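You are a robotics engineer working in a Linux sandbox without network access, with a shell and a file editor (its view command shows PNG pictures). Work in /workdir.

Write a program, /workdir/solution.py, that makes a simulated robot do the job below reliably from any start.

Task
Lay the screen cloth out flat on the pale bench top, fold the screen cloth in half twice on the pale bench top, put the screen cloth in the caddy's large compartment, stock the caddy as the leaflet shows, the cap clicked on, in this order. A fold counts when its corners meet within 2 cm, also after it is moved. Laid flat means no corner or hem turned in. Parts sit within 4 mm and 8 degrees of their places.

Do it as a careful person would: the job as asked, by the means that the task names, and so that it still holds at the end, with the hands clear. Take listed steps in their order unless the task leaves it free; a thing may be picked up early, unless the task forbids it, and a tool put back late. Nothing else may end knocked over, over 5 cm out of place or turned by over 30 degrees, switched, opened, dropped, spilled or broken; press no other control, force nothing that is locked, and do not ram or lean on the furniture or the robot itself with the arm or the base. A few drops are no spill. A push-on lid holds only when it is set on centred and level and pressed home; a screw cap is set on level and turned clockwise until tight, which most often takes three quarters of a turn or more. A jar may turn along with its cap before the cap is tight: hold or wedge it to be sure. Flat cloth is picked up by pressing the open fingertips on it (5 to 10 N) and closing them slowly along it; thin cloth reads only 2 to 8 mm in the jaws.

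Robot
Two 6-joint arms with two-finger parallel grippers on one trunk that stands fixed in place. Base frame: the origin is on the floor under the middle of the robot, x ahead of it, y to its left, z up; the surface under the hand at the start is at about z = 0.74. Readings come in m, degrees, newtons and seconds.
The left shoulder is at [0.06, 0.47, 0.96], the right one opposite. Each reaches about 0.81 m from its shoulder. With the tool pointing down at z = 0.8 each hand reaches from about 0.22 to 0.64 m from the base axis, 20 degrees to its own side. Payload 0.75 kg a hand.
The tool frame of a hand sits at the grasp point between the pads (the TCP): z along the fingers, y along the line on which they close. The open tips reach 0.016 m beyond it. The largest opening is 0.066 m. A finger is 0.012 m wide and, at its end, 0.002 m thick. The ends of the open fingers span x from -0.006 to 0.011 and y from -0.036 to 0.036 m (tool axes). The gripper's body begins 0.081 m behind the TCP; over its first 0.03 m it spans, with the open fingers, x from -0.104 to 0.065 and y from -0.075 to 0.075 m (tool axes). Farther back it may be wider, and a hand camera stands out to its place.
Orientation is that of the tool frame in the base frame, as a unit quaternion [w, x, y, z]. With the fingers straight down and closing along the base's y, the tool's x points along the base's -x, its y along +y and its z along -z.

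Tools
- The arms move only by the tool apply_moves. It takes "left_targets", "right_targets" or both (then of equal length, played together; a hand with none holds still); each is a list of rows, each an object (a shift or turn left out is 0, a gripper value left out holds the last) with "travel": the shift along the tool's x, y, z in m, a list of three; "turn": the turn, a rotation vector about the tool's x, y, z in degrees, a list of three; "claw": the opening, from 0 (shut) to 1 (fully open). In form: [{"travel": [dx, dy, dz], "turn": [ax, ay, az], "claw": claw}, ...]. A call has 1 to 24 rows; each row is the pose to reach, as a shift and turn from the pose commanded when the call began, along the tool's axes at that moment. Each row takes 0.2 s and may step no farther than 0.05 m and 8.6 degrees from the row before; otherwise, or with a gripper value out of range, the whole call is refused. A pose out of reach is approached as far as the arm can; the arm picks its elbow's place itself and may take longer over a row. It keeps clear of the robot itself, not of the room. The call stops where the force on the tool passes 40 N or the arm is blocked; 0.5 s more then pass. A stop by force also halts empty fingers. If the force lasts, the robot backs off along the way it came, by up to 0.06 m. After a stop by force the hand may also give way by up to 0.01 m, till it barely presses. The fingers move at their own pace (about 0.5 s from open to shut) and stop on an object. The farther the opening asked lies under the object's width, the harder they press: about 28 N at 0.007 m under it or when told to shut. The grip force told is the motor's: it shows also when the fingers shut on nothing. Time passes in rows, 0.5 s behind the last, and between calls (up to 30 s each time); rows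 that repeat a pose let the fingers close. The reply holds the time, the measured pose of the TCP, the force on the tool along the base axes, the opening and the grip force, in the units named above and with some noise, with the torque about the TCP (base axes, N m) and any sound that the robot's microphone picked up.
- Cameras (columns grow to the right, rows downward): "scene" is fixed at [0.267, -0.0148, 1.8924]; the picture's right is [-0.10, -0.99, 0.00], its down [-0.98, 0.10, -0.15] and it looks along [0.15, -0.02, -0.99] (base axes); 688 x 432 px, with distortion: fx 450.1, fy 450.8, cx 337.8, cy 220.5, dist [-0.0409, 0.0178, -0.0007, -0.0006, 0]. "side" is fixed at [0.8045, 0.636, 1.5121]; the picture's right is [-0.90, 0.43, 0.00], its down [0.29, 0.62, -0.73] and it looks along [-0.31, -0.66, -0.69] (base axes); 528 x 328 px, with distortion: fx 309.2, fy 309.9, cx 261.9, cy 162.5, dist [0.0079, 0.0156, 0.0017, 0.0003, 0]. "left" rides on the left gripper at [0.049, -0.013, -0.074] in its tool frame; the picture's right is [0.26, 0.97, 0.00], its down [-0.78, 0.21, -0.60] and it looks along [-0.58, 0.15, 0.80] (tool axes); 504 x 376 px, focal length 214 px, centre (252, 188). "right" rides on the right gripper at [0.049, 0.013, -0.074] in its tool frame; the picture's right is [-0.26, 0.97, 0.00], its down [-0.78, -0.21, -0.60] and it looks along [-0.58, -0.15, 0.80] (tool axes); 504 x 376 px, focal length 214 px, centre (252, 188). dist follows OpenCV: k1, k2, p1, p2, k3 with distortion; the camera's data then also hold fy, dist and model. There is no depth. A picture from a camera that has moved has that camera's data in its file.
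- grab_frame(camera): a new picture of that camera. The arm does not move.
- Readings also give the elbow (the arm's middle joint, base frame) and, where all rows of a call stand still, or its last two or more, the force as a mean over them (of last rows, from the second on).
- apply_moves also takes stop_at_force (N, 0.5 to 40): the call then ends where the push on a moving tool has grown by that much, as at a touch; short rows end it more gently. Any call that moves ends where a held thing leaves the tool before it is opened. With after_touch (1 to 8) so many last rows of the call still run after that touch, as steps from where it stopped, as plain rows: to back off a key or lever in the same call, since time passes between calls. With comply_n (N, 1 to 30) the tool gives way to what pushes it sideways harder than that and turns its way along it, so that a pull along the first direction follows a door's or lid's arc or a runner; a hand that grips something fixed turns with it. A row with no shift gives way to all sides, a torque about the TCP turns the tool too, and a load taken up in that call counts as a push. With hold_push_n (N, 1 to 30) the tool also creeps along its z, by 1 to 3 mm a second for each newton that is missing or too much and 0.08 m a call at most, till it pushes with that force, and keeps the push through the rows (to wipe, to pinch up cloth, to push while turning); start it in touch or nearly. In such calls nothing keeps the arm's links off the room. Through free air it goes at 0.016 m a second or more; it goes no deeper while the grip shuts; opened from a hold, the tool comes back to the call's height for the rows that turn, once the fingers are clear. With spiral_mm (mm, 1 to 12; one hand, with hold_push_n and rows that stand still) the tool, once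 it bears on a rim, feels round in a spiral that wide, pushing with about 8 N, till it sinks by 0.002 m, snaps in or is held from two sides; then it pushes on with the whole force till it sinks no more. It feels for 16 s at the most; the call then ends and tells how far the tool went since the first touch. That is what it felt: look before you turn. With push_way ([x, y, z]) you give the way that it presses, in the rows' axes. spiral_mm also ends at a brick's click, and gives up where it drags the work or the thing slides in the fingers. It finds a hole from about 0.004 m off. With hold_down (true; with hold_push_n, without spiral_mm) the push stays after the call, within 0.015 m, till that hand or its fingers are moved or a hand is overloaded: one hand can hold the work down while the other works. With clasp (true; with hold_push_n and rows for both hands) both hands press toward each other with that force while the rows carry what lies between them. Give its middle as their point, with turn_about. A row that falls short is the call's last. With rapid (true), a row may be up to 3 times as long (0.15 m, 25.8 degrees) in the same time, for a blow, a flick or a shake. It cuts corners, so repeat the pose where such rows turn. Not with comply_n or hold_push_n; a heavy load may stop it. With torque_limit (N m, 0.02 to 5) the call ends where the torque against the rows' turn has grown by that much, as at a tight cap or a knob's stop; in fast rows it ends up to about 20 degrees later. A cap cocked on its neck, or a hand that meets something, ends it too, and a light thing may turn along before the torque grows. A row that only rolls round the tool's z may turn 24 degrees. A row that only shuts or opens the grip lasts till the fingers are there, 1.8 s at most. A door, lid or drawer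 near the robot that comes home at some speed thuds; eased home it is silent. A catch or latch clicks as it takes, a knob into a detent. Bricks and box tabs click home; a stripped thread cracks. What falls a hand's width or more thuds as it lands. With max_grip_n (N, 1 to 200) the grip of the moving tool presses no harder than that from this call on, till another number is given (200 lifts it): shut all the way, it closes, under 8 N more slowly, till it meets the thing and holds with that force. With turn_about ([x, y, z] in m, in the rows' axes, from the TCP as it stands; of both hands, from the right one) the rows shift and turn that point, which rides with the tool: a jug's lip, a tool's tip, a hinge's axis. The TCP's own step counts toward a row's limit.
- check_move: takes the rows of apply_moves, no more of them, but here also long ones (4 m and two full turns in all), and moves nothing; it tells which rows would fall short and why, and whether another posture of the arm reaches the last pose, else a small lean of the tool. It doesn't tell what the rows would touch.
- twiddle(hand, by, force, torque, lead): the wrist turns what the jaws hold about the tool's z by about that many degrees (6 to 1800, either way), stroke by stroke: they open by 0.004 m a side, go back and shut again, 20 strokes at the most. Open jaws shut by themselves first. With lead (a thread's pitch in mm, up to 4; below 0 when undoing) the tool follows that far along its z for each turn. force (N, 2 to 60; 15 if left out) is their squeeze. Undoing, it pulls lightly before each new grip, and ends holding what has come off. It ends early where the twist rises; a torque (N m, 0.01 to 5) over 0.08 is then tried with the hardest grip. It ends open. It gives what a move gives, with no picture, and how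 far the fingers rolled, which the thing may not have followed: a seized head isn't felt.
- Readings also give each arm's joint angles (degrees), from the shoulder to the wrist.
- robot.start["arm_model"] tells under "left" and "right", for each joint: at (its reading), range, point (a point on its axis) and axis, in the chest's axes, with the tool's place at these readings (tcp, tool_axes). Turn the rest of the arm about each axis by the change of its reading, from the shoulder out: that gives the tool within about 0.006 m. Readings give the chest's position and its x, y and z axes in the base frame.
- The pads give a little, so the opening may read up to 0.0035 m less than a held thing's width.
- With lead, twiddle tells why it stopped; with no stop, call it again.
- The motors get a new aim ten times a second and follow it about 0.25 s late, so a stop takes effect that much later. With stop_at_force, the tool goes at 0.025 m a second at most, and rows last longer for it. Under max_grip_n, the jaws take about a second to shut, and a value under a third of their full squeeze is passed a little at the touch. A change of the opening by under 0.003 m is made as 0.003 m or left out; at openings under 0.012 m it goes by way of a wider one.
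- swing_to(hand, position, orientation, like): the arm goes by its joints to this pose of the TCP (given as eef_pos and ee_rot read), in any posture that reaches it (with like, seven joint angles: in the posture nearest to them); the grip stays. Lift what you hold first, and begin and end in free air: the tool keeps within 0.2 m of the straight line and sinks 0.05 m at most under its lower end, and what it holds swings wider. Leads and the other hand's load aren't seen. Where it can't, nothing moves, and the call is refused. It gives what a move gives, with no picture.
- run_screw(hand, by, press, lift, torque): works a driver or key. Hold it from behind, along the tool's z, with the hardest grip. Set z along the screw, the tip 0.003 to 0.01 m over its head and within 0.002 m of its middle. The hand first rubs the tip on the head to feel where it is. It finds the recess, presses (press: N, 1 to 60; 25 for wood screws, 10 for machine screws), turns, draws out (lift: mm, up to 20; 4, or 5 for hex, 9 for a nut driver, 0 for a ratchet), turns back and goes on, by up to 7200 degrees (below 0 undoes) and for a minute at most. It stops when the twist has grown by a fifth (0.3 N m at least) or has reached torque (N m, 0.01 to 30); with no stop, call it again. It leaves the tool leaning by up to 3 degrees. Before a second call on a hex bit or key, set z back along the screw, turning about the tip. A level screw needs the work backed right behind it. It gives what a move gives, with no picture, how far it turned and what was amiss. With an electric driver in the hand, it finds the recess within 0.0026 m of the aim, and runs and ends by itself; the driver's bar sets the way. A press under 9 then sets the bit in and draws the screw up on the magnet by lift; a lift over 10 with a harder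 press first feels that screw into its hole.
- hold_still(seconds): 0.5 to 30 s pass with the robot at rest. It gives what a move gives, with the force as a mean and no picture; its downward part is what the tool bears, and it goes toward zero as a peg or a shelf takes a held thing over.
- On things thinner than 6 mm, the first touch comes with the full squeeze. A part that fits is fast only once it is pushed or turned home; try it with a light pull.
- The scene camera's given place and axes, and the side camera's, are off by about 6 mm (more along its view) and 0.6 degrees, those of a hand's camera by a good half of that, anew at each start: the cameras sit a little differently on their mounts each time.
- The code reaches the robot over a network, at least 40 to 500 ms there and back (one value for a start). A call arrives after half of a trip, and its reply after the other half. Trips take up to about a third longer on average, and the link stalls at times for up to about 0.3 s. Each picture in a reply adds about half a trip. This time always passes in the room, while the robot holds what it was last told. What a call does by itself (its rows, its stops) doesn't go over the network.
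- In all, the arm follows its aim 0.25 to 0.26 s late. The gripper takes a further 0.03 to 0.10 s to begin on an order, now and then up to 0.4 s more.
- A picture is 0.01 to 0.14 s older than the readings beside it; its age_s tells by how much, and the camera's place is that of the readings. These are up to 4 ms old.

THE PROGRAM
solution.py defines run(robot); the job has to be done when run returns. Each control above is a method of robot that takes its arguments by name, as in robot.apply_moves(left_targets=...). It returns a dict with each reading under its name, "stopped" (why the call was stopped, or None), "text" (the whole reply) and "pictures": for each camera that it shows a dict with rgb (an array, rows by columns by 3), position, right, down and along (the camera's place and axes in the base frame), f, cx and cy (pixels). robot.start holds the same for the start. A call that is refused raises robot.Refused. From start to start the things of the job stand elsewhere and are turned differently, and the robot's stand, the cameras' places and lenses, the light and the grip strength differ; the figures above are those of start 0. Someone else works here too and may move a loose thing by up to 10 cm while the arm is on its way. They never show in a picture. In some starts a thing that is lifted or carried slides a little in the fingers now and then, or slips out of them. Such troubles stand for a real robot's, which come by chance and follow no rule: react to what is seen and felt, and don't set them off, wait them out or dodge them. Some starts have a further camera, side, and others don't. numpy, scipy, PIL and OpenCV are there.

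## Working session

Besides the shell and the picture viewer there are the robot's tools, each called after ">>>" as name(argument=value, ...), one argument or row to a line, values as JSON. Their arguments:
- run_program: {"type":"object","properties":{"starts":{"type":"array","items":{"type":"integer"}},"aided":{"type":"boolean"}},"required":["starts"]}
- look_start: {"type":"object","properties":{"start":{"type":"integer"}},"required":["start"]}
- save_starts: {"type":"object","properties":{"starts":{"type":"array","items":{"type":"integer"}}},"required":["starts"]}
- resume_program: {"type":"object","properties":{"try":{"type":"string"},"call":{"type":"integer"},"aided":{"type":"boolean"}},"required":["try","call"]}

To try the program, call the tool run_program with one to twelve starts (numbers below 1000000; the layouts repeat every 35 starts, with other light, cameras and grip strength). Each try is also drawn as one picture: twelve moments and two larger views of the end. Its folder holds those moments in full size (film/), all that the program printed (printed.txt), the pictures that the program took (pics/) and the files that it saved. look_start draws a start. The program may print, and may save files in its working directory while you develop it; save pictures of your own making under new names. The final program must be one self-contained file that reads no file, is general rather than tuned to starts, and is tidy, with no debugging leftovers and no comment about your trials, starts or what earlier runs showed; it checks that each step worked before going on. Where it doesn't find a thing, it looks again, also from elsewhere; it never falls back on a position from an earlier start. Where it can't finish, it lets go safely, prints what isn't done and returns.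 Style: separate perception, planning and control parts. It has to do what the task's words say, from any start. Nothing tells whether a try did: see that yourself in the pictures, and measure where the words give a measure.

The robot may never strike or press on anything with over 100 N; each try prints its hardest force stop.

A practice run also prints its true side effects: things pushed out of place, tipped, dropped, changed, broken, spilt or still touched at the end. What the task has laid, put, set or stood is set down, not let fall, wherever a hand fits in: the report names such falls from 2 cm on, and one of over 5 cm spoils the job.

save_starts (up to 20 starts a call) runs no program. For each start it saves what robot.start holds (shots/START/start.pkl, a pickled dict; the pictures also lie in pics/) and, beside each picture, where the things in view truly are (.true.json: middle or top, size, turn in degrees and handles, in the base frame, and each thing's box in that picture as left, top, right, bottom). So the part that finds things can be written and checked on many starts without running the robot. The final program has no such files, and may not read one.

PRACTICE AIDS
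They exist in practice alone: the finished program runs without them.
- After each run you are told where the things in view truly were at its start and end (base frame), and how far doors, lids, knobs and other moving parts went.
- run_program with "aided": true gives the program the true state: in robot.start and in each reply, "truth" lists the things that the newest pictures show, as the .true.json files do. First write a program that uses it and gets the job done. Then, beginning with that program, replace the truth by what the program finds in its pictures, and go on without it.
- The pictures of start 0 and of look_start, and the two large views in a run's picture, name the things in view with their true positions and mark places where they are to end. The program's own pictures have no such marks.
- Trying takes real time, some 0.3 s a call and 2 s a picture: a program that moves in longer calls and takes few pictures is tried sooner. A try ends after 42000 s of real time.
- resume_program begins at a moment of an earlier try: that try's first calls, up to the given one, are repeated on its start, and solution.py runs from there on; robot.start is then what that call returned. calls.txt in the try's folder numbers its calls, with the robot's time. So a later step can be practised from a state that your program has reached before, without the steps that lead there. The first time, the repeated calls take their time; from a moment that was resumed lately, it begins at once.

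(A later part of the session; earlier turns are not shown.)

View /workdir/view/a.png

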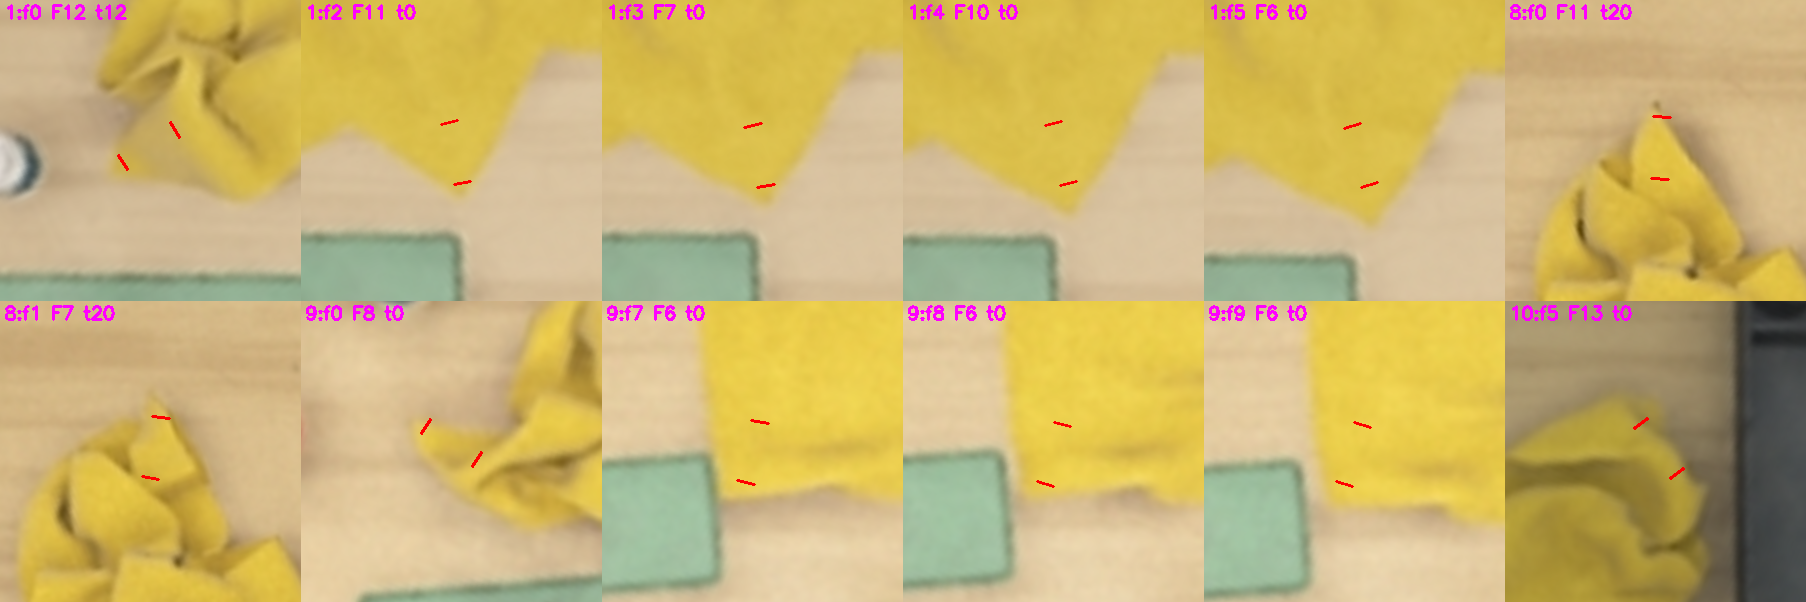

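```bash
cd /workdir/dev; cat > e32.py <<'EOF'
def resync(rig,sides):
    for s in sides: rig.resume(s)
def come_down(rig,grips):
    over = {side: reaching(rig.arms[side].errors, at_height(grip.place, SAFE_Z), grip.yaw, grip.tilt) for side, grip in grips.items()}
    rig.travel(over, openings={side: grip.opening for side, grip in grips.items()})
    rig.glide({side: grip.above(0.002) for side, grip in grips.items()}, 0.15, max_grip_n=200)
def lift_off(rig,sides,h=0.03):
    rig.play({s:[rig.arms[s].goal.shifted(UP*h*i/3) for i in (1,2,3)] for s in sides}); resync(rig,sides)
def stat(rig,tag,sides=SIDES):
    log(tag,{s:(rig.arms[s].width,mm(rig.arms[s].pose.tip-rig.arms[s].goal.tip),rig.arms[s].force.round().tolist()) for s in sides})
def hold_pinch(rig,grips,force=6,rows=8):
    come_down(rig,grips)
    rig.play({s:[rig.arms[s].goal]*(rows+6) for s in grips},{s:np.r_[[g.opening]*5,np.linspace(g.opening,0,rows+1)] for s,g in grips.items()},hold_push_n=force)
    stat(rig,'pinched',grips); lift_off(rig,grips,0.02)
def drag(rig,grips,shift,force=3):
    come_down(rig,grips)
    rig.play({s:[rig.arms[s].goal]*5+straight(rig.arms[s].goal,rig.arms[s].goal.shifted(np.r_[shift,0]),count=10) for s in grips},hold_push_n=force)
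    stat(rig,'dragged',grips); lift_off(rig,grips)
def hem(bench,near,inset,side,op):
    F=sorted(bench.cloth.full_corners(),key=lambda p:p[0]); L,R=sorted(F[:2] if near else F[2:],key=lambda p:-p[1]); al=unit(R-L); inw=np.array([-al[1],al[0]])*(1 if near else -1)
    spots=[Spot(L+side*al+inset*inw,heading(al),5,op),Spot(R-side*al+inset*inw,heading(al),5,op)]
    return next(pinch_pairs(RIG[0].errors,spots,bench.solids())),inw
def via(rig,grips,inw,pts,speed=0.08):
    paths={s:[] for s in grips}; last={s:rig.arms[s].goal for s in grips}
    for a,h in pts:
        g={s:grips[s].above(h).shifted(np.r_[a*inw,0]) for s in grips}; n=max(rows_needed(last[s],g[s],speed) for s in grips)
        for s in grips: paths[s]+=straight(last[s],g[s],count=n)
        last=g
    rig.play(paths)
def side_shot(rig,tag):
    shot(rig.look('right'),tag+'_r')
def deep_fix(rig,bench,tag,op=0.05,inset=0.06):
    grips,inw=hem(bench,True,inset,0.018,op); hold_pinch(rig,grips)
    via(rig,grips,inw,[(0.01,0.08),(-0.01,0.06)]); side_shot(rig,tag+'a')
    via(rig,grips,inw,[(0.03,0.015),(0.03,0.002)]); side_shot(rig,tag+'b')
    ops=np.r_[[0]*4,np.linspace(0,op,9)[1:],[op]*10]; sh=np.r_[ops[:12]/2,op/2+np.linspace(0,0.03,11)[1:]]
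    rig.play({s:[rig.arms[s].goal.shifted(np.r_[-a*inw,0]) for a in sh] for s in grips},{s:ops for s in grips},hold_push_n=3)
    stat(rig,'opened'); side_shot(rig,tag+'c'); lift_off(rig,grips)
def spoil(rig,bench):
    grips,inw=hem(bench,True,0.023,0.016,0.035); hold_pinch(rig,grips)
    via(rig,grips,inw,[(0.06,0.1),(0.02,0.025),(0.0,0.008)]); release(rig,SIDES)
def run(robot):
    rig=begin(robot,'041_start14/flat5.pkl'); bench=Bench(rig.look('scene',2)); n=[0]
    def snap(t): csnap(survey(rig,bench),bench,'f%d%s'%(n[0],t)); n[0]+=1
    def place():
        x=min(p[0] for p in bench.cloth.full_corners())-bench.corner[0]
        if x<0.035:
            grips,inw=hem(bench,False,0.045,0.03,0.03); drag(rig,grips,-inw*(0.05-x)); snap('drag')
    try:
        snap(''); place()
        deep_fix(rig,bench,'A'); snap('fix'); place()
        for k in 'BC':
            spoil(rig,bench); snap('spoil'); deep_fix(rig,bench,k); snap('fix'); place()
    except Exception: log(traceback.format_exc())
EOF
python3 build.py dbg.py e32.py
```

```text
(no output)
```

>>> resume_program(
  try="041_start14",
  call=207,
  aided=true,
)

```text
start 14: the program ran to its end; ended at 555 s after 53 calls; force stops 0; side effects: none; picture: runs/043_start14/film.png
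truly, at the start (base frame, m): screen cloth middle [0.519, 0.09, 0.757], its own corners [[0.632, 0.109, 0.747], [0.574, 0.131, 0.741], [0.459, 0.154, 0.741], [0.518, -0.058, 0.755]], 33% lying open; pale bench top top [0.645, -0.14, 0.74], turned 90.0 degrees; caddy's large compartment top [0.464, -0.435, 0.744], turned -90.0 degrees; screen cleaner middle [0.312, 0.353, 0.799], turned -164.0 degrees; dusting brush middle [0.318, 0.165, 0.8], turned -92.0 degrees; swab tube middle [0.295, 0.08, 0.789], turned -117.0 degrees; air bulb middle [0.409, 0.055, 0.801], turned 52.0 degrees; pump cap middle [0.501, 0.192, 0.755], turned 163.0 degrees; supplies tray middle [0.317, 0.16, 0.749], turned -92.0 degrees; cleaning caddy middle [0.5, -0.435, 0.758], turned -90.0 degrees
truly, at the end (base frame, m): screen cloth middle [0.344, -0.13, 0.737], its own corners [[0.512, -0.249, 0.742], [0.457, 0.037, 0.748], [0.223, -0.012, 0.681], [0.226, -0.3, 0.729]], 88% lying open; pale bench top top [0.645, -0.14, 0.74], turned 90.0 degrees; caddy's large compartment top [0.464, -0.435, 0.744], turned -90.0 degrees; screen cleaner middle [0.312, 0.353, 0.799], turned -164.0 degrees; dusting brush middle [0.318, 0.165, 0.8], turned -92.0 degrees; swab tube middle [0.419, 0.397, 0.785], turned -71.0 degrees; air bulb middle [0.44, 0.276, 0.801], turned 38.0 degrees; pump cap middle [0.501, 0.416, 0.755], turned -165.0 degrees; supplies tray middle [0.317, 0.16, 0.749], turned -92.0 degrees
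```

```bash
cd /workdir/dev; cut -c1-260 ../runs/043_start14/log.txt | grep -v "corners" ; python3 show2.py 043 14 's*_top.jpg' 5 60,480 0.8
```

```text
[211 t448] f0 area 0.992 sides [274.2, 289.0, 291.3, 292.8] bulge [4.2, 10.6, 4.1, 5.5] ang [107.0, 103.0, 103.0, 100.0]
[215 t464] dragged {'left': (0.0301, [-34.1, -30.4, -1.6], [-9.0, 8.0, 6.0]), 'right': (0.0301, [-50.5, -1.2, -2.1], [-7.0, -4.0, 3.0])}
[224 t476] f1drag area 0.988 sides [282.7, 291.3, 286.3, 283.7] bulge [3.4, 12.9, 3.7, 3.1] ang [107.0, 107.0, 107.0, 104.0]
[228 t490] NOTE apply_moves stopped in row 12 (left hand): the held thing left the tool; the commanded pose is now the measured one STOPPED stopped in row 12 (left hand): the held thing left the tool; the commanded pose is now the measured one {}
[228 t494] pinched {'left': (0.0098, [0.0, 0.0, 0.0], [-2.0, 3.0, 8.0]), 'right': (0.0119, [0.0, 0.0, 0.0], [-0.0, 0.0, 9.0])}
[236 t507] opened {'left': (0.049, [13.7, -2.1, -1.0], [6.0, -6.0, 6.0]), 'right': (0.0497, [7.9, 2.5, -2.1], [6.0, 3.0, 6.0])}
[246 t522] f2fix area 0.782 sides [205.8, 302.5, 248.2, 290.5] bulge [3.3, 8.7, 5.0, 4.0] ang [111.0, 90.0, 76.0, 104.0]
[250 t539] dragged {'left': (0.0297, [-40.0, -27.0, -1.4], [-8.0, 8.0, 4.0]), 'right': (0.0304, [-48.2, -5.0, -1.9], [-6.0, -3.0, 4.0])}
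[260 t555] f3drag area 0.870 sides [236.6, 285.8, 288.6, 287.0] bulge [17.5, 12.3, 3.9, 3.9] ang [108.0, 117.0, 106.0, 108.0]
[260 t555] Traceback (most recent call last):
  File "solution.py", line 2694, in run
    spoil(rig,bench); snap('spoil'); deep_fix(rig,bench,k); snap('fix'); place()
    ~~~~~^^^^^^^^^^^
  File "solution.py", line 2681, in spoil
    grips,inw=hem(bench,True,0.023,0.016,0.035); hold_pinch(rig,grips)
              ~~~^^^^^^^^^^^^^^^^^^^^^^^^^^^^^^
  File "solution.py", line 2663, in hem
    return next(pinch_pairs(RIG[0].errors,spots,bench.solids())),inw
           ~~~~^^^^^^^^^^^^^^^^^^^^^^^^^^^^^^^^^^^^^^^^^^^^^^^^^
StopIteration
```

View /workdir/view/a.png

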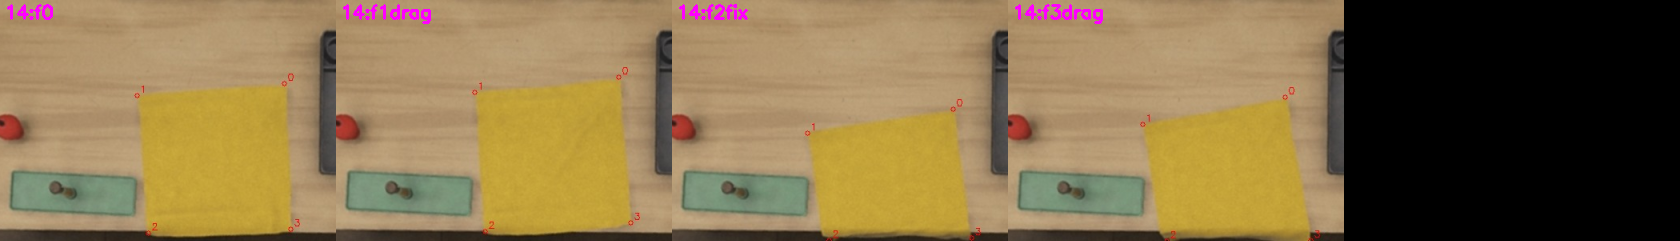

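```bash
cd /workdir/runs; grep -h "left the tool" 037_*/log.txt 041_*/log.txt 042_*/log.txt | wc -l; grep -h -A1 "left the tool" 037_*/log.txt 041_*/log.txt | grep -c pinched; grep -h "pinched" 037_*/log.txt 041_*/log.txt | wc -l; sed -n 1,12p 043_start14/calls.txt | cut -c1-200; grep -n "^21[4-6]" 043_start14/calls.txt | cut -c1-300; cat ../dev/a20.py | head -30
```

```text
29
0
178
1 0.8 s swing_to
2 1.6 s swing_to
3 6.2 s apply_moves
4 6.3 s grab_frame
5 6.3 s grab_frame
6 6.5 s grab_frame
7 9.5 s apply_moves
8 9.5 s grab_frame
9 12.5 s apply_moves
10 12.6 s grab_frame
11 16.0 s apply_moves
12 16.0 s grab_frame
214:214 461.5 s apply_moves
215:215 463.7 s apply_moves
216:216 464.9 s apply_moves
import sys,re,glob,numpy as np
rows=[]
for run in sys.argv[1].split():
  for d in sorted(glob.glob('/workdir/runs/%s_start*/log.txt'%run)):
    d=d[:-8]
    for l in open(d+'/log.txt'):
        if 'pinched' in l:
            g=eval(re.sub(r'np.float64','',l.split('pinched')[1]))
            for s,(p,yaw,tilt,w,e,F) in g.items():
                sh=np.array([60,470 if s=='left' else -470]); r=np.array(p)-sh; R=np.linalg.norm(r); u=r/R; az=np.degrees(np.arctan2(r[1],r[0]))
                rows.append((int(run),int(d.split('start')[1]),s=='left',R,abs((yaw-az+90)%180-90),tilt,w*1000,np.dot(e[:2],u),e[2],F,len(g)))
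A=np.array(rows); np.set_printoptions(precision=1,suppress=True,linewidth=200)
for run in np.unique(A[:,0]):
    B=A[A[:,0]==run]; print('run',run,'n',len(B),'empty',(B[:,6]<0.9).mean())
    for lo,hi in ((0,400),(400,500),(500,570),(570,630),(630,800)):
        for a,b in ((0,30),(30,91)):
            C=B[(B[:,3]>=lo)&(B[:,3]<hi)&(B[:,4]>=a)&(B[:,4]<b)]
            if len(C): print('  R',lo,'off radial',a,'n',len(C),'empty %.2f'%(C[:,6]<0.9).mean(),'rad err %.1f sd %.1f'%(C[:,7].mean(),C[:,7].std()),'F %.1f'%C[:,9].mean(),'z %.1f'%C[:,8].mean())
print(A[(A[:,0]==A[-1,0])&(A[:,6]<0.9)][:,1:])
```

```bash
cd /workdir; python3 - <<'EOF'
import re
p='src/51_cloth_skills.py'; s=open(p).read()
a=s.index('def pressing('); b=s.index('def stretch(')
s=s[:a]+'''def bear_down(rig, sides, force):
    """Let the hands creep down till they press on the bench with that force."""
    return rig.play({side: [rig.arms[side].goal] * 5 for side in sides}, hold_push_n=force)


def lift_off(rig, sides, height=0.035):
    """Lift the hands from the bench; having crept, they need their commanded poses made known again."""
    goals = {side: rig.arms[side].goal.shifted(UP * height) for side in sides}
    rig.play({side: straight(rig.arms[side].goal, goal.shifted(-UP * 0.01), count=3) for side, goal in goals.items()})
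    for side, goal in goals.items():
        rig.swing(side, goal)


def come_down(rig, grips):
    """Bring the hands over the places of some pinches, and down till they all but touch."""
    over = {side: reaching(rig.arms[side].errors, at_height(grip.place, SAFE_Z), grip.yaw, grip.tilt) for side, grip in grips.items()}
    rig.travel(over, openings={side: grip.opening for side, grip in grips.items()})
    stopped = rig.glide({side: grip.above(0.018) for side, grip in grips.items()}, 0.2, max_grip_n=200)["stopped"]
    if stopped or any(length(rig.arms[side].pose.tip - rig.arms[side].goal.tip) > 0.012 for side in grips):
        raise Mishap("a hand met something on its way to the cloth")
    rig.play({side: [grip.above(height) for height in (0.012, 0.007, 0.003, 0.001)] for side, grip in grips.items()})


def pinch(rig, grips, force=6.0, rows=8):
    """Press the open fingertips on the cloth, close them slowly, and lift a little."""
    come_down(rig, grips)
    bear_down(rig, grips, force)
    log('pressed', {side: rig.arms[side].force.round().tolist() for side in grips})  #D
    rig.play({side: resting_rows(rig.arms[side].goal, rows + 3) for side in grips},
             {side: np.linspace(grip.opening, 0, rows + 1)[1:] for side, grip in grips.items()})
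    log('pinched', {side: (mm(grip.place), round(grip.yaw), grip.tilt, rig.arms[side].width, mm(rig.arms[side].pose.tip - grip.above(0).tip), round(float(rig.arms[side].force[2]))) for side, grip in grips.items()})  #D
    lift_off(rig, grips)
    if any(rig.arms[side].width < CLOTH_HELD for side in grips):
        raise Mishap("the fingers have not caught the cloth")


'''+s[b:]
a=s.index('def smooth_out('); b=s.index('def release(')
s=s[:a]+'''def iron_out(rig, ahead, opening, pull):
    """Press the fingers on the bench and open them, so that they draw their ridge out of the cloth; then pull it taut."""
    widths = np.r_[[0.0] * 4, np.linspace(0, opening, 9)[1:], [opening] * 9]
    ways = np.r_[0, widths[:12] / 2, opening / 2 + np.linspace(0, pull, 9)[1:]]
    rig.play({side: [arm.goal.shifted(np.r_[way * ahead, 0]) for way in ways] for side, arm in rig.arms.items()},
             {side: widths for side in SIDES}, hold_push_n=TUNE['press'])
    log('ironed', {s: (a.width, mm(a.pose.tip - a.goal.tip), a.force.round().tolist()) for s, a in rig.arms.items()})  #D


'''+s[b:]
s=s.replace("return np.r_[key[:4], gap() - 0.004]","return np.r_[key[:4], gap() - TUNE['slack']]")
open(p,'w').write(s)

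p='src/31_plan_hands.py'; s=open(p).read()
a=s.index('def trail(hang'); b=s.index('def trail_keys')
s=s[:a]+'''def trail(hang, end=0.008):
    """Ways back from the end, and heights, along which a hanging cloth first grazes the bench and is then paid out."""
    return np.array([(hang + 0.04, hang + 0.012), (hang - 0.025, hang - 0.02), (0.42 * hang, max(0.55 * hang, end + 0.03)), (0.0, end)])


'''+s[b:]
open(p,'w').write(s)

p='src/33_plan_cloth.py'; s=open(p).read()
s=s.replace("TUNE = dict(inset=0.023, side=0.013, out=0.5, press=1.0, last=0.008)","TUNE = dict(inset=0.023, side=0.013, press=3.0, slack=0.002, deep=0.055, opening=0.045, dside=0.018, back=0.025, high=0.05, pull=0.03)")
a=s.index('def plan_bar_lay'); b=s.index('def sheet_shape')
s=s[:a]+'''def plan_bar_lay(errors, bench, key, twists, hang, ways, shape, ending=((0, 0.008),)):
    """Paths that take a cloth that hangs from two hands down to the bench, and their heading; None if there are none.
    The ending lists ways ahead and heights from the end of the trail on."""
    best = np.inf, None
    for cost, end, way in lay_sites(bench, SIDES, key[4], hang, ways, shape)[:30]:
        keys = trail_keys(end, way, hang, wrap(way, 180) - 90, key[4], last=ending[0][1])
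        keys = np.array([*keys, *([*(end + ahead * direction(way)), BENCH_Z + height, *keys[0, 3:]] for ahead, height in ending[1:])])
        over = np.r_[keys[0, :2], max(keys[0, 2], min(key[2], keys[0, 2] + 0.03)), keys[0, 3:]]
        last = bar_paths(errors, keys[[-1, -1]], twists) if cost < best[0] else None
        cost += sum((path[-1].axes[2, 1] / 0.08) ** 2 for path in last.values()) if last else np.inf
        if cost < best[0] and paths_clear(paths := bar_paths(errors, [key, over, *keys], twists), bench.solids()):
            best = cost, (paths, way)
            log('site', mm(end), way, 'hang', hang, 'cost %.1f' % cost)  #D
    return best[1]


def plan_deep_hold(errors, bench):
    """Pinches well inside the near hem of a cloth that lies nearly flat; or None."""
    cloth = bench.cloth
    left, right = sorted(sorted(cloth.full_corners(), key=lambda corner: corner[0])[:2], key=lambda corner: -corner[1])
    along = unit(right - left)
    inward = TUNE['deep'] * np.array([-along[1], along[0]])
    spots = []
    for corner, way in ((left, along), (right, -along)):
        places = corner + inward + np.arange(-0.02, 0.04, 0.002)[:, None] * way
        spots.append(Spot(places[np.argmax(cloth.depth(places) > TUNE['dside'])], heading(along), 5, TUNE['opening']))
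    return next((grips for grips in pinch_pairs(errors, spots, bench.solids())
                 if paths_clear(raising_bar(errors, bench, grips)[0], bench.solids())), None)


'''+s[b:]
open(p,'w').write(s)

p='src/63_cloth_jobs.py'; s=open(p).read()
a=s.index("    paths = plan_bar_lay"); b=s.index('def hang_and_lay')
s=s[:a]+'''    lay = plan_bar_lay(rig.errors, bench, key, twists, hang, ways, sheet_shape(key[4], hang))
    if lay is None:
        raise Mishap("there is no way to lay the cloth down")
    follow(rig, lay[0])
    log('lay end', 'by_hem', by_hem, 'towards' if ways is TOWARDS else 'away')  #D
    return release(rig, SIDES)


def lay_smoothly(rig, bench, grips):
    """Hang the cloth up by two pinches well inside a hem, lay it down, and draw the fingers' ridge out of it."""
    paths, key = raising_bar(rig.errors, bench, grips)
    twists = bar_between(grips)[1]
    pinch(rig, grips)
    follow(rig, paths)
    key = stretch(rig, key, twists)
    clog('hang')  #D
    hang = CLOTH_SIDE - TUNE['deep'] - TUNE['opening'] / 2
    ahead = TUNE['pull'] + TUNE['deep'] + TUNE['opening'] / 2
    lay = plan_bar_lay(rig.errors, bench, key, twists, hang, TOWARDS, sheet_shape(key[4], hang, ahead + 0.01),
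                       [(0, TUNE['high']), (-TUNE['back'], 0.008), (-TUNE['back'], 0.002)])
    if lay is None:
        raise Mishap("there is no way to lay the cloth down")
    follow(rig, {side: path[:-3] for side, path in lay[0].items()}); film(rig, 'a')  #D
    follow(rig, {side: path[-3:] for side, path in lay[0].items()}); film(rig, 'b')  #D
    iron_out(rig, direction(lay[1]), TUNE['opening'], TUNE['back'] + TUNE['pull'])
    film(rig, 'c')  #D
    log('deep lay', TUNE)  #D
    lift_off(rig, SIDES)


'''+s[b:]
open(p,'w').write(s)
EOF
cat >> dev/dbg.py <<'EOF'
FILM=[]
def film(rig,tag):
    for c in FILM: shot(rig.look(c),tag+'_'+c[0])
EOF
cd dev; cat > e33.py <<'EOF'
def run(robot):
    rig=begin(robot,'041_start14/flat5.pkl'); bench=Bench(rig.look('scene',2)); n=[0]; FILM[:]=['right','left']
    def snap(t): csnap(survey(rig,bench),bench,'f%d%s'%(n[0],t)); n[0]+=1
    try:
        snap('')
        for back in (0.025,0.012,0.04,0.025):
            TUNE.update(back=back)
            try: lay_smoothly(rig,bench,plan_deep_hold(rig.errors,bench))
            except Mishap as m: log('MISHAP',m); put_down_anyhow(rig,bench)
            snap('')
    except Exception: log(traceback.format_exc())
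EOF
python3 build.py dbg.py e33.py; python3 -c "import lib"
```

```text
(no output)
```

>>> resume_program(
  try="041_start14",
  call=207,
  aided=true,
)

```text
start 14: the program ran to its end; ended at 619 s after 94 calls; force stops 0; side effects: none; picture: runs/044_start14/film.png
truly, at the start (base frame, m): screen cloth middle [0.519, 0.09, 0.757], its own corners [[0.632, 0.109, 0.747], [0.574, 0.131, 0.741], [0.459, 0.154, 0.741], [0.518, -0.058, 0.755]], 33% lying open; pale bench top top [0.645, -0.14, 0.74], turned 90.0 degrees; caddy's large compartment top [0.464, -0.435, 0.744], turned -90.0 degrees; screen cleaner middle [0.312, 0.353, 0.799], turned -164.0 degrees; dusting brush middle [0.318, 0.165, 0.8], turned -92.0 degrees; swab tube middle [0.295, 0.08, 0.789], turned -117.0 degrees; air bulb middle [0.409, 0.055, 0.801], turned 52.0 degrees; pump cap middle [0.501, 0.192, 0.755], turned 163.0 degrees; supplies tray middle [0.317, 0.16, 0.749], turned -92.0 degrees; cleaning caddy middle [0.5, -0.435, 0.758], turned -90.0 degrees
truly, at the end (base frame, m): screen cloth middle [0.348, -0.159, 0.745], its own corners [[0.392, -0.328, 0.745], [0.497, -0.075, 0.751], [0.346, 0.01, 0.741], [0.306, -0.259, 0.741]], 58% lying open; pale bench top top [0.645, -0.14, 0.74], turned 90.0 degrees; caddy's large compartment top [0.464, -0.435, 0.744], turned -90.0 degrees; screen cleaner middle [0.312, 0.353, 0.799], turned -164.0 degrees; dusting brush middle [0.318, 0.165, 0.8], turned -92.0 degrees; swab tube middle [0.419, 0.397, 0.785], turned -71.0 degrees; air bulb middle [0.44, 0.276, 0.801], turned 38.0 degrees; pump cap middle [0.501, 0.416, 0.755], turned -165.0 degrees; supplies tray middle [0.317, 0.16, 0.749], turned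 -92.0 degrees
```

```bash
cd /workdir/dev; cut -c1-230 ../runs/044_start14/log.txt | grep -v "deep lay\|site" ; python3 show2.py 044 14 's*_top.jpg' 5 160,480 1.1
```

```text
[211 t448] f0 corners [[539, -263, 743], [515, 31, 747], [240, 9, 758], [247, -276, 746]] gaps [295, 404, 292, 276, 408, 285] open 0.98 top 0.758 
[211 t448] f0 area 0.992 sides [274.2, 289.0, 291.3, 292.8] bulge [4.2, 10.6, 4.1, 5.5] ang [107.0, 103.0, 103.0, 100.0]
[216 t467] pressed {'left': [-1.0, 4.0, 9.0], 'right': [-1.0, -2.0, 12.0]}
[217 t470] pinched {'left': ([287.5, -4.7], -89, 0.0, 0.0032, [0.1, -6.1, 0.7], 10), 'right': ([290.6, -252.7], -89, 0.0, 0.0028, [-0.7, -1.9, -0.6], 7)}
[223 t478] taut 267.2 276.0 [0.0028, 0.0028]
[223 t478] hang corners [[439, -181, 846], [435, 111, 864], [412, 97, 1052], [422, -197, 1054]] gaps [293, 347, 209, 190, 362, 294] open 0.07 top 1.095 
[230 t490] ironed {'left': (0.0451, [18.1, 0.4, -0.5], [7.0, -6.0, 6.0]), 'right': (0.0448, [9.4, 4.1, -1.5], [7.0, 4.0, 7.0])}
[241 t505] f1 corners [[590, -235, 742], [510, 49, 748], [286, -7, 757], [336, -292, 746]] gaps [295, 380, 260, 231, 383, 290] open 0.85 top 0.762 
[241 t505] f1 area 0.840 sides [228.6, 287.1, 253.2, 290.6] bulge [4.0, 8.0, 5.9, 6.4] ang [111.0, 115.0, 101.0, 105.0]
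[246 t521] pressed {'left': [-3.0, 5.0, 9.0], 'right': [-3.0, -2.0, 12.0]}
[247 t525] pinched {'left': ([340.1, -16.5], -79, 0.0, 0.0035, [0.7, -1.5, 0.6], 10), 'right': ([386.5, -265.1], -79, 0.0, 0.0088, [0.6, -1.0, -0.2], 6)}
[252 t531] taut 260.1 266.9 [0.0032, 0.008]
[252 t531] hang corners [[456, -158, 890], [452, 115, 937], [408, 97, 1059], [435, -166, 1040]] gaps [277, 310, 152, 131, 300, 265] open 0.12 top 1.114 
[259 t544] ironed {'left': (0.0448, [14.0, -0.6, 0.3], [7.0, -5.0, 6.0]), 'right': (0.0458, [10.6, 3.1, -2.0], [6.0, 2.0, 7.0])}
[270 t561] f2 corners [[540, -230, 742], [440, 49, 748], [282, -2, 756], [356, -259, 741]] gaps [296, 345, 186, 166, 319, 268] open 0.65 top 0.778 
[270 t561] f2 area 0.631 sides [166.3, 283.9, 208.6, 289.3] bulge [5.4, 7.5, 5.5, 5.0] ang [111.0, 119.0, 88.0, 106.0]
[275 t578] pressed {'left': [-2.0, 4.0, 7.0], 'right': [-1.0, -1.0, 9.0]}
[276 t580] pinched {'left': ([338.4, -13.0], -80, 0.0, 0.0073, [-2.7, -3.6, 3.5], 10), 'right': ([381.4, -253.2], -80, 0.0, 0.0035, [0.3, 0.1, 1.1], 9)}
[283 t589] taut 275.3 285.9 [0.0018, 0.0028]
[283 t589] hang corners [[436, -229, 939], [445, 59, 889], [415, 107, 1015], [398, -166, 990]] gaps [292, 345, 90, 138, 251, 275] open 0.13 top 1.094 
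[290 t602] ironed {'left': (0.0441, [15.8, -3.5, 0.7], [6.0, -5.0, 7.0]), 'right': (0.0444, [10.8, 2.1, 0.1], [6.0, 3.0, 7.0])}
[301 t619] f3 corners [[392, -328, 745], [497, -75, 751], [346, 10, 741], [306, -259, 741]] gaps [274, 341, 110, 174, 265, 272] open 0.58 top 0.761 
[301 t619] f3 area 0.566 sides [284.1, 133.3, 271.5, 215.6] bulge [8.0, 11.3, 3.4, 17.7] ang [105.0, 110.0, 109.0, 110.0]
[301 t619] Traceback (most recent call last):
  File "solution.py", line 2700, in run
    try: lay_smoothly(rig,bench,plan_deep_hold(rig.errors,bench))
         ~~~~~~~~~~~~^^^^^^^^^^^^^^^^^^^^^^^^^^^^^^^^^^^^^^^^^^^^
  File "solution.py", line 2569, in lay_smoothly
    paths, key = raising_bar(rig.errors, bench, grips)
                 ~~~~~~~~~~~^^^^^^^^^^^^^^^^^^^^^^^^^^
  File "solution.py", line 1729, in raising_bar
    key, twists = bar_between(grips, 0.035)
                  ~~~~~~~~~~~^^^^^^^^^^^^^^
  File "solution.py", line 1423, in bar_between
    left, right = (grips[side].place for side in SIDES)
    ^^^^^^^^^^^
  File "solution.py", line 1423, in <genexpr>
    left, right = (grips[side].place for side in SIDES)
                   ~~~~~^^^^^^
TypeError: 'NoneType' object is not subscriptable
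```

View /workdir/view/a.png

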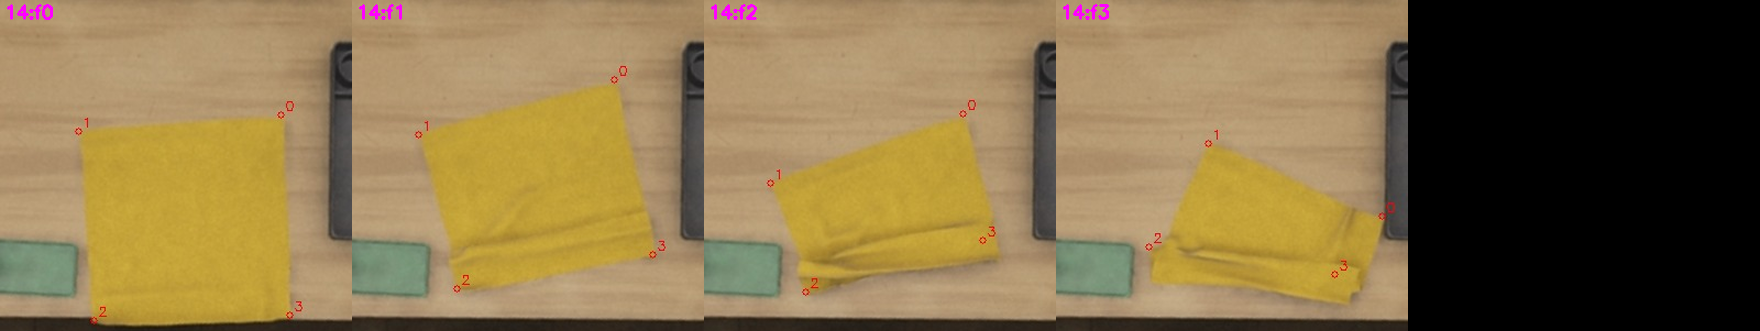

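```bash
cd /workdir/dev; cp ../view/a.png ../view/b.png; python3 - <<'EOF'
from util import *
import glob
fs=sorted(glob.glob('/workdir/runs/044_start14/s2[23]*_[abc]_[rl].jpg'))[:6]
fs=[fs[i] for i in (0,2,4,1,3,5)]
sheet([np.array(Image.open(f)) for f in fs],3,'c',[f[-12:] for f in fs])
EOF
```

```text
(no output)
```

View /workdir/view/c.png

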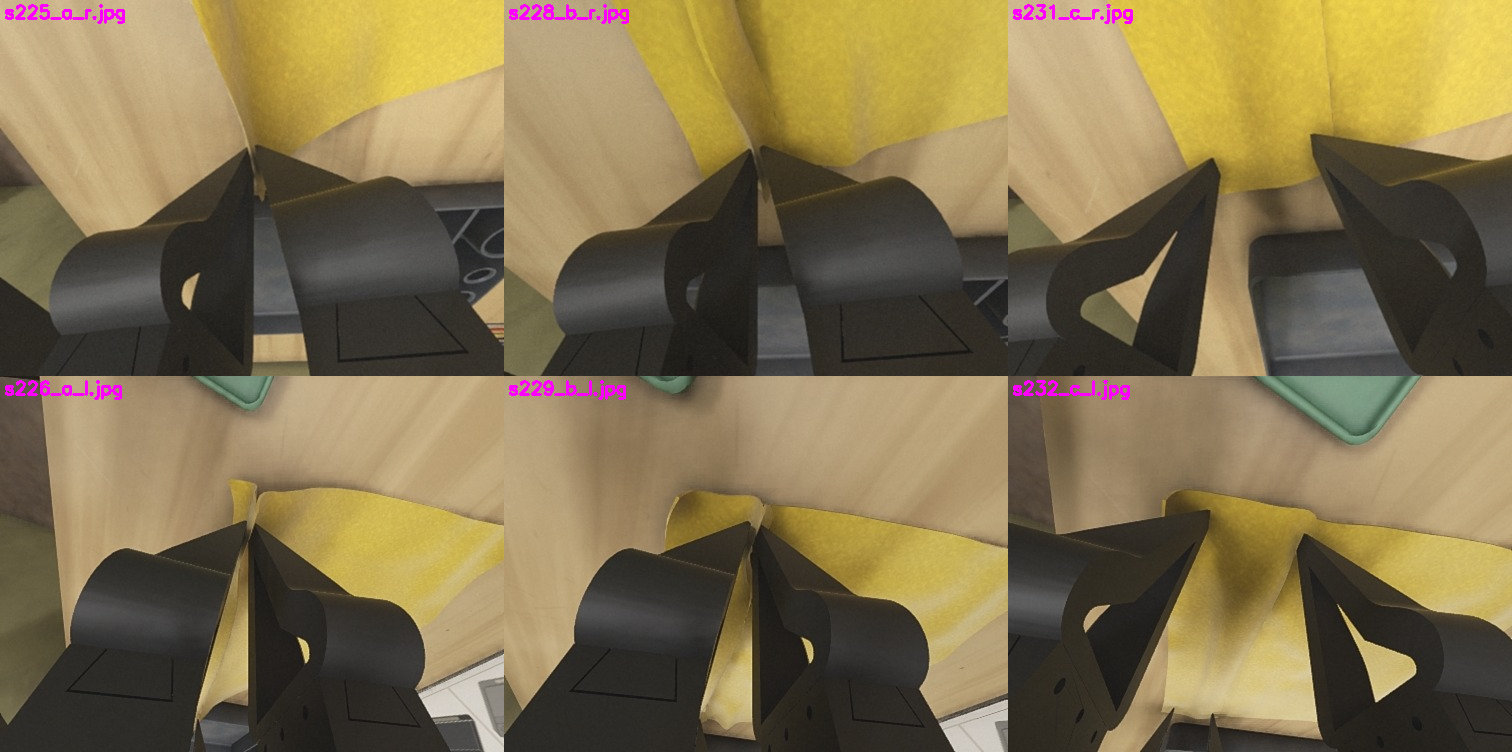

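```bash
cd /workdir/dev; cat >> dbg.py <<'EOF'
def rejoin(robot,path,n):
    rig=begin(robot,path); rig.robot.n=n
    for s in SIDES: rig.arms[s].lost_command(); rig.arms[s].opening=rig.arms[s].width; rig.resume(s)
    return rig
EOF
cat > e34.py <<'EOF'
def pull_apart(rig,bench,places,way,force=4):
    """places: side->xy"""
    al=unit(places['left']-places['right']); ways={'left':way[0]*al,'right':-way[1]*al}
    def poses(s):
        yaw=heading(places[s]-SHOULDER[s][:2]); ends=at_height(np.array([places[s],places[s]+ways[s]]),BENCH_Z-0.004)
        tilt=max(0,lean_to_reach(s,ends).max()+2)
        return Pinch(places[s],yaw,tilt,0.0)
    grips={s:poses(s) for s in SIDES}; log('pull',{s:(mm(g.place),round(g.tilt)) for s,g in grips.items()})
    come_down(rig,grips)
    rig.play({s:[rig.arms[s].goal]*4+straight(rig.arms[s].goal,rig.arms[s].goal.shifted(np.r_[ways[s],0]),count=12) for s in SIDES},hold_push_n=force)
    log('pulled',{s:(mm(a.pose.tip-a.goal.tip),a.force.round().tolist()) for s,a in rig.arms.items()}); film(rig,'p')
    lift_off(rig,SIDES)
def run(robot):
    rig=rejoin(robot,'041_start14/flat5.pkl',241); bench=Bench(rig.look('scene',2)); n=[0]; FILM[:]=['right','left']
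    def snap(t): csnap(survey(rig,bench),bench,'f%d%s'%(n[0],t)); n[0]+=1
    try:
        snap('')
        for k in (0,1,0,1):
            F=bench.cloth.full_corners(); m=F.mean(0); F=sorted(F,key=lambda p:p[0]); near=sorted(F[:2],key=lambda p:-p[1]); far=sorted(F[2:],key=lambda p:-p[1])
            L,R=(near[0],far[1]) if k==0 else (far[0],near[1])
            short=0.416-length(L-R); log('short',mm(short))
            a,b=(0.028,0.05) if k==0 else (0.06,0.028)
            pull_apart(rig,bench,{'left':L+a*unit(m-L),'right':R+b*unit(m-R)},(short+0.02,0.015) if k==0 else (0.01,short+0.025))
            snap('')
    except Exception: log(traceback.format_exc())
EOF
python3 build.py dbg.py e34.py; python3 -c "import lib"
```

```text
(no output)
```

>>> resume_program(
  try="044_start14",
  call=241,
  aided=true,
)

```text
start 14: the program ran to its end; ended at 608 s after 62 calls; force stops 0; side effects: none; picture: runs/045_start14/film.png
truly, at the start (base frame, m): screen cloth middle [0.519, 0.09, 0.757], its own corners [[0.632, 0.109, 0.747], [0.574, 0.131, 0.741], [0.459, 0.154, 0.741], [0.518, -0.058, 0.755]], 33% lying open; pale bench top top [0.645, -0.14, 0.74], turned 90.0 degrees; caddy's large compartment top [0.464, -0.435, 0.744], turned -90.0 degrees; screen cleaner middle [0.312, 0.353, 0.799], turned -164.0 degrees; dusting brush middle [0.318, 0.165, 0.8], turned -92.0 degrees; swab tube middle [0.295, 0.08, 0.789], turned -117.0 degrees; air bulb middle [0.409, 0.055, 0.801], turned 52.0 degrees; pump cap middle [0.501, 0.192, 0.755], turned 163.0 degrees; supplies tray middle [0.317, 0.16, 0.749], turned -92.0 degrees; cleaning caddy middle [0.5, -0.435, 0.758], turned -90.0 degrees
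truly, at the end (base frame, m): screen cloth middle [0.396, -0.13, 0.742], its own corners [[0.563, -0.244, 0.742], [0.509, 0.045, 0.747], [0.236, -0.019, 0.757], [0.282, -0.305, 0.746]], 96% lying open; pale bench top top [0.645, -0.14, 0.74], turned 90.0 degrees; caddy's large compartment top [0.464, -0.435, 0.744], turned -90.0 degrees; screen cleaner middle [0.312, 0.353, 0.799], turned -164.0 degrees; dusting brush middle [0.318, 0.165, 0.8], turned -92.0 degrees; swab tube middle [0.419, 0.397, 0.785], turned -71.0 degrees; air bulb middle [0.44, 0.276, 0.801], turned 38.0 degrees; pump cap middle [0.501, 0.416, 0.755], turned -165.0 degrees; supplies tray middle [0.317, 0.16, 0.749], turned -92.0 degrees
```

```bash
cd /workdir/dev; cut -c1-200 ../runs/045_start14/log.txt | grep -v "area" ; python3 show2.py 045 14 's*_top.jpg' 5 180,470 1.2
```

```text
[247 t507] f0 corners [[590, -235, 742], [510, 49, 748], [286, -7, 757], [336, -292, 746]] gaps [295, 380, 260, 231, 383, 290] open 0.85 top 0.762 
[247 t507] short 29.4
[247 t507] pull {'left': ([303.3, -19.0], 0), 'right': ([547.3, -208.0], 0)}
[251 t523] pulled {'left': ([10.0, -6.9, -0.2], [5.0, -7.0, 8.0]), 'right': ([-1.6, 8.2, -1.2], [-9.0, -2.0, 6.0])}
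[261 t534] f1 corners [[584, -228, 747], [517, 50, 747], [253, 17, 757], [306, -271, 747]] gaps [286, 412, 281, 266, 384, 293] open 0.92 top 0.757 
[261 t534] short 30.4
[261 t534] pull {'left': ([486.4, -2.6], 14), 'right': ([321.0, -250.0], 0)}
[265 t548] pulled {'left': ([5.9, -12.3, -0.6], [-1.0, -1.0, 4.0]), 'right': ([6.9, 8.5, -1.3], [4.0, 6.0, 8.0])}
[275 t559] f2 corners [[574, -241, 743], [521, 50, 747], [251, -14, 757], [293, -300, 747]] gaps [296, 395, 287, 278, 418, 289] open 0.96 top 0.757 
[275 t559] short 18.2
[275 t559] pull {'left': ([268.5, -30.3], 0), 'right': ([529.9, -214.5], 0)}
[279 t572] pulled {'left': ([12.1, -7.0, -0.4], [5.0, -8.0, 8.0]), 'right': ([-2.0, 8.5, -1.4], [-8.0, -3.0, 7.0])}
[289 t583] f3 corners [[574, -232, 745], [507, 49, 747], [235, 3, 758], [293, -284, 747]] gaps [289, 413, 286, 276, 396, 293] open 0.95 top 0.758 
[289 t583] short 19.6
[289 t583] pull {'left': ([475.8, -4.3], 12), 'right': ([306.6, -262.1], 0)}
[293 t597] pulled {'left': ([6.2, -11.9, -0.6], [-4.0, 2.0, 5.0]), 'right': ([7.6, 7.9, -1.4], [5.0, 5.0, 7.0])}
[303 t608] f4 corners [[563, -244, 742], [509, 45, 747], [236, -19, 757], [282, -305, 746]] gaps [294, 397, 288, 281, 417, 290] open 0.96 top 0.757 
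```

View /workdir/view/a.png

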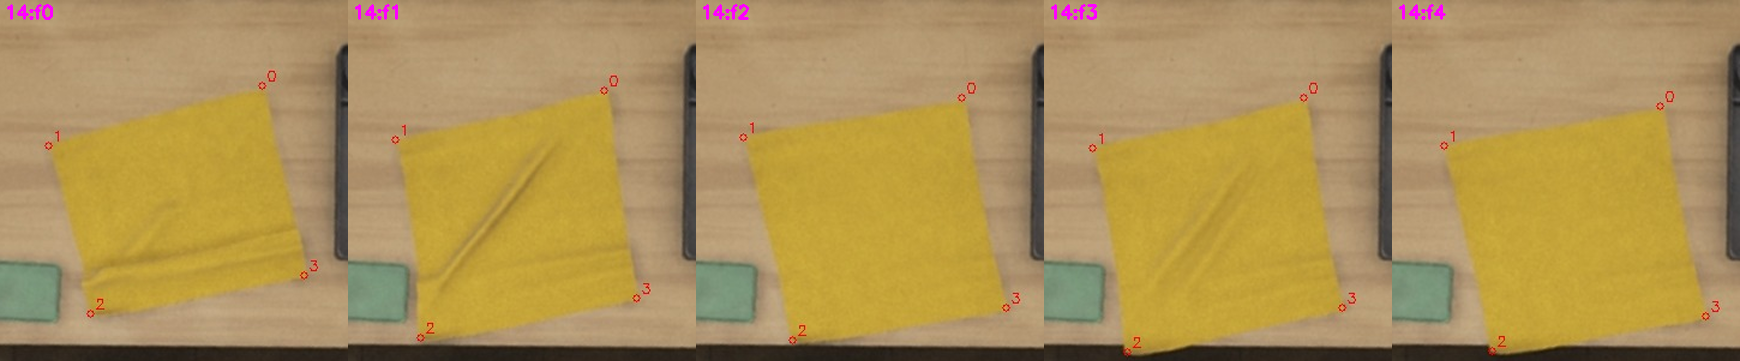

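```bash
cd /workdir/dev; python3 - <<'EOF'
from util import *
import glob
fs=sorted(glob.glob('/workdir/runs/045_start14/s*_p_l.jpg'))
fs=[fs[0],fs[2]]+[sorted(glob.glob('/workdir/runs/044_start14/s*_a_l.jpg'))[0]]
sheet([cv2.resize(np.array(Image.open(f))[40:240,130:370],None,fx=2,fy=2,interpolation=cv2.INTER_CUBIC) for f in fs],3,'a',[f[-12:] for f in fs])
EOF
cd ../runs; for d in 041_start*; do echo $d; grep -h "f[0-9]* corners" $d/log.txt | python3 -c "
import sys,re
for l in sys.stdin:
    C=eval(l.split('corners')[1].split('gaps')[0]); o=l.split('open')[1].split()[0]
    if float(o)>0.8: print(re.search(r' (f\d+) ',l)[1],o,[c[2]-740 for c in C],end=' | ')
print()"; done
```

```text
041_start1

041_start10
f10 0.87 [3, 11, 2, 3] | f11 0.9 [8, 11, 1, 2] | f12 0.88 [4, 11, 1, 3] | 
041_start11

041_start13
f4 0.88 [18, 9, 1, 1] | f5 0.92 [12, 1, 3, 1] | f6 0.85 [13, 1, 2, 3] | f7 0.91 [8, 1, 6, 1] | f8 0.84 [7, 1, 2, 3] | f9 0.86 [8, 1, 1, 1] | f10 0.98 [1, 4, 1, 2] | f11 0.88 [1, 1, 1, 2] | f12 0.87 [1, 1, 2, 1] | 
041_start14
f2 0.84 [5, 12, 4, 16] | f3 0.86 [4, 1, 3, 1] | f4 0.89 [3, 2, 18, 10] | f5 0.98 [3, 7, 18, 6] | f6 0.83 [1, 1, 18, 1] | f7 0.89 [7, 14, 1, 1] | f8 0.96 [1, 4, 18, 9] | f9 0.93 [1, 7, 10, 14] | f10 0.88 [2, 6, 1, 6] | f11 0.91 [1, 9, 10, 7] | f12 0.87 [1, 10, 1, 5] | 
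041_start15
f3 0.9 [8, 1, 1, 3] | f4 0.92 [11, 1, 1, 2] | f5 0.95 [10, 1, 2, 6] | f6 0.93 [2, 5, 1, 8] | f7 0.96 [1, 4, 1, 4] | f8 0.96 [1, 1, 3, 2] | f9 0.88 [1, 1, 3, 1] | f10 0.85 [1, 1, 3, 1] | 
041_start8
f8 0.83 [1, 11, 1, 1] | f9 0.84 [1, 14, 1, 7] | f10 0.87 [8, 1, 2, 3] | f11 0.86 [8, 1, 1, 4] | f12 0.86 [8, 1, 3, 4] | 
041_start9
f4 0.86 [1, 9, 11, 1] | f5 0.88 [1, 1, 8, 2] | f6 0.87 [1, 1, 5, 3] | f8 0.81 [4, 1, 1, 2] | f9 0.81 [5, 1, 1, 1] | f10 0.81 [2, 1, 1, 1] | f11 0.86 [1, 1, 1, 1] | f12 0.88 [1, 1, 1, 1] | 
```

View /workdir/view/a.png

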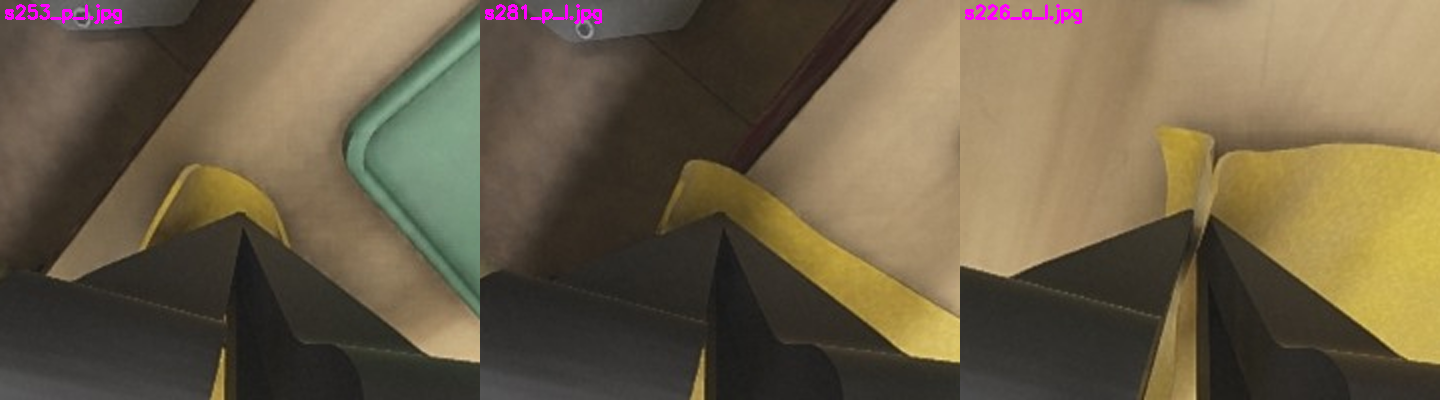

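```bash
cd /workdir/dev; cat > a22.py <<'EOF'
import sys,glob,pickle,re
from util import *
from lib import *
# usage: a22.py RUN minarea maxarea cols [starts]
ims=[];labs=[]
for f in sorted(glob.glob('/workdir/runs/%s_start*/c*.pkl'%sys.argv[1]),key=lambda f:(int(re.search(r'start(\d+)',f)[1]),int(re.search(r'/c(\d+)',f)[1]))):
    st=re.search(r'start(\d+)',f)[1]
    if len(sys.argv)>5 and st not in sys.argv[5].split(): continue
    d=pickle.load(open(f,'rb')); o=Outline(d['outline']); A=o.area/CLOTH_SIDE**2
    if not float(sys.argv[2])<=A<=float(sys.argv[3]): continue
    v=d['view']; V=View.__new__(View); V.rgb=v['rgb']; V.pose=Pose(v['place'],v['axes']); V.focal=v['focal']; V.centre=v['centre']; V.distortion=v['dist']
    g=Grid(o.middle-0.19,o.middle+0.19,0.002); im=cv2.remap(V.rgb,g.pixels(V),None,cv2.INTER_CUBIC)
    for k,c in enumerate(d['truth']['screen cloth']['own_corners']): cv2.circle(im,tuple(int(x) for x in g.index(np.array(c))[::-1]),3,(255,0,0),1)
    ims.append(im); labs.append('%s:%s %.2f'%(st,re.search(r'_(f\w+)\.pkl',f)[1],A))
sheet(ims,int(sys.argv[4]),'a',labs); print(len(ims))
EOF
python3 a22.py 041 0.68 1.1 10
```

```text
54
```

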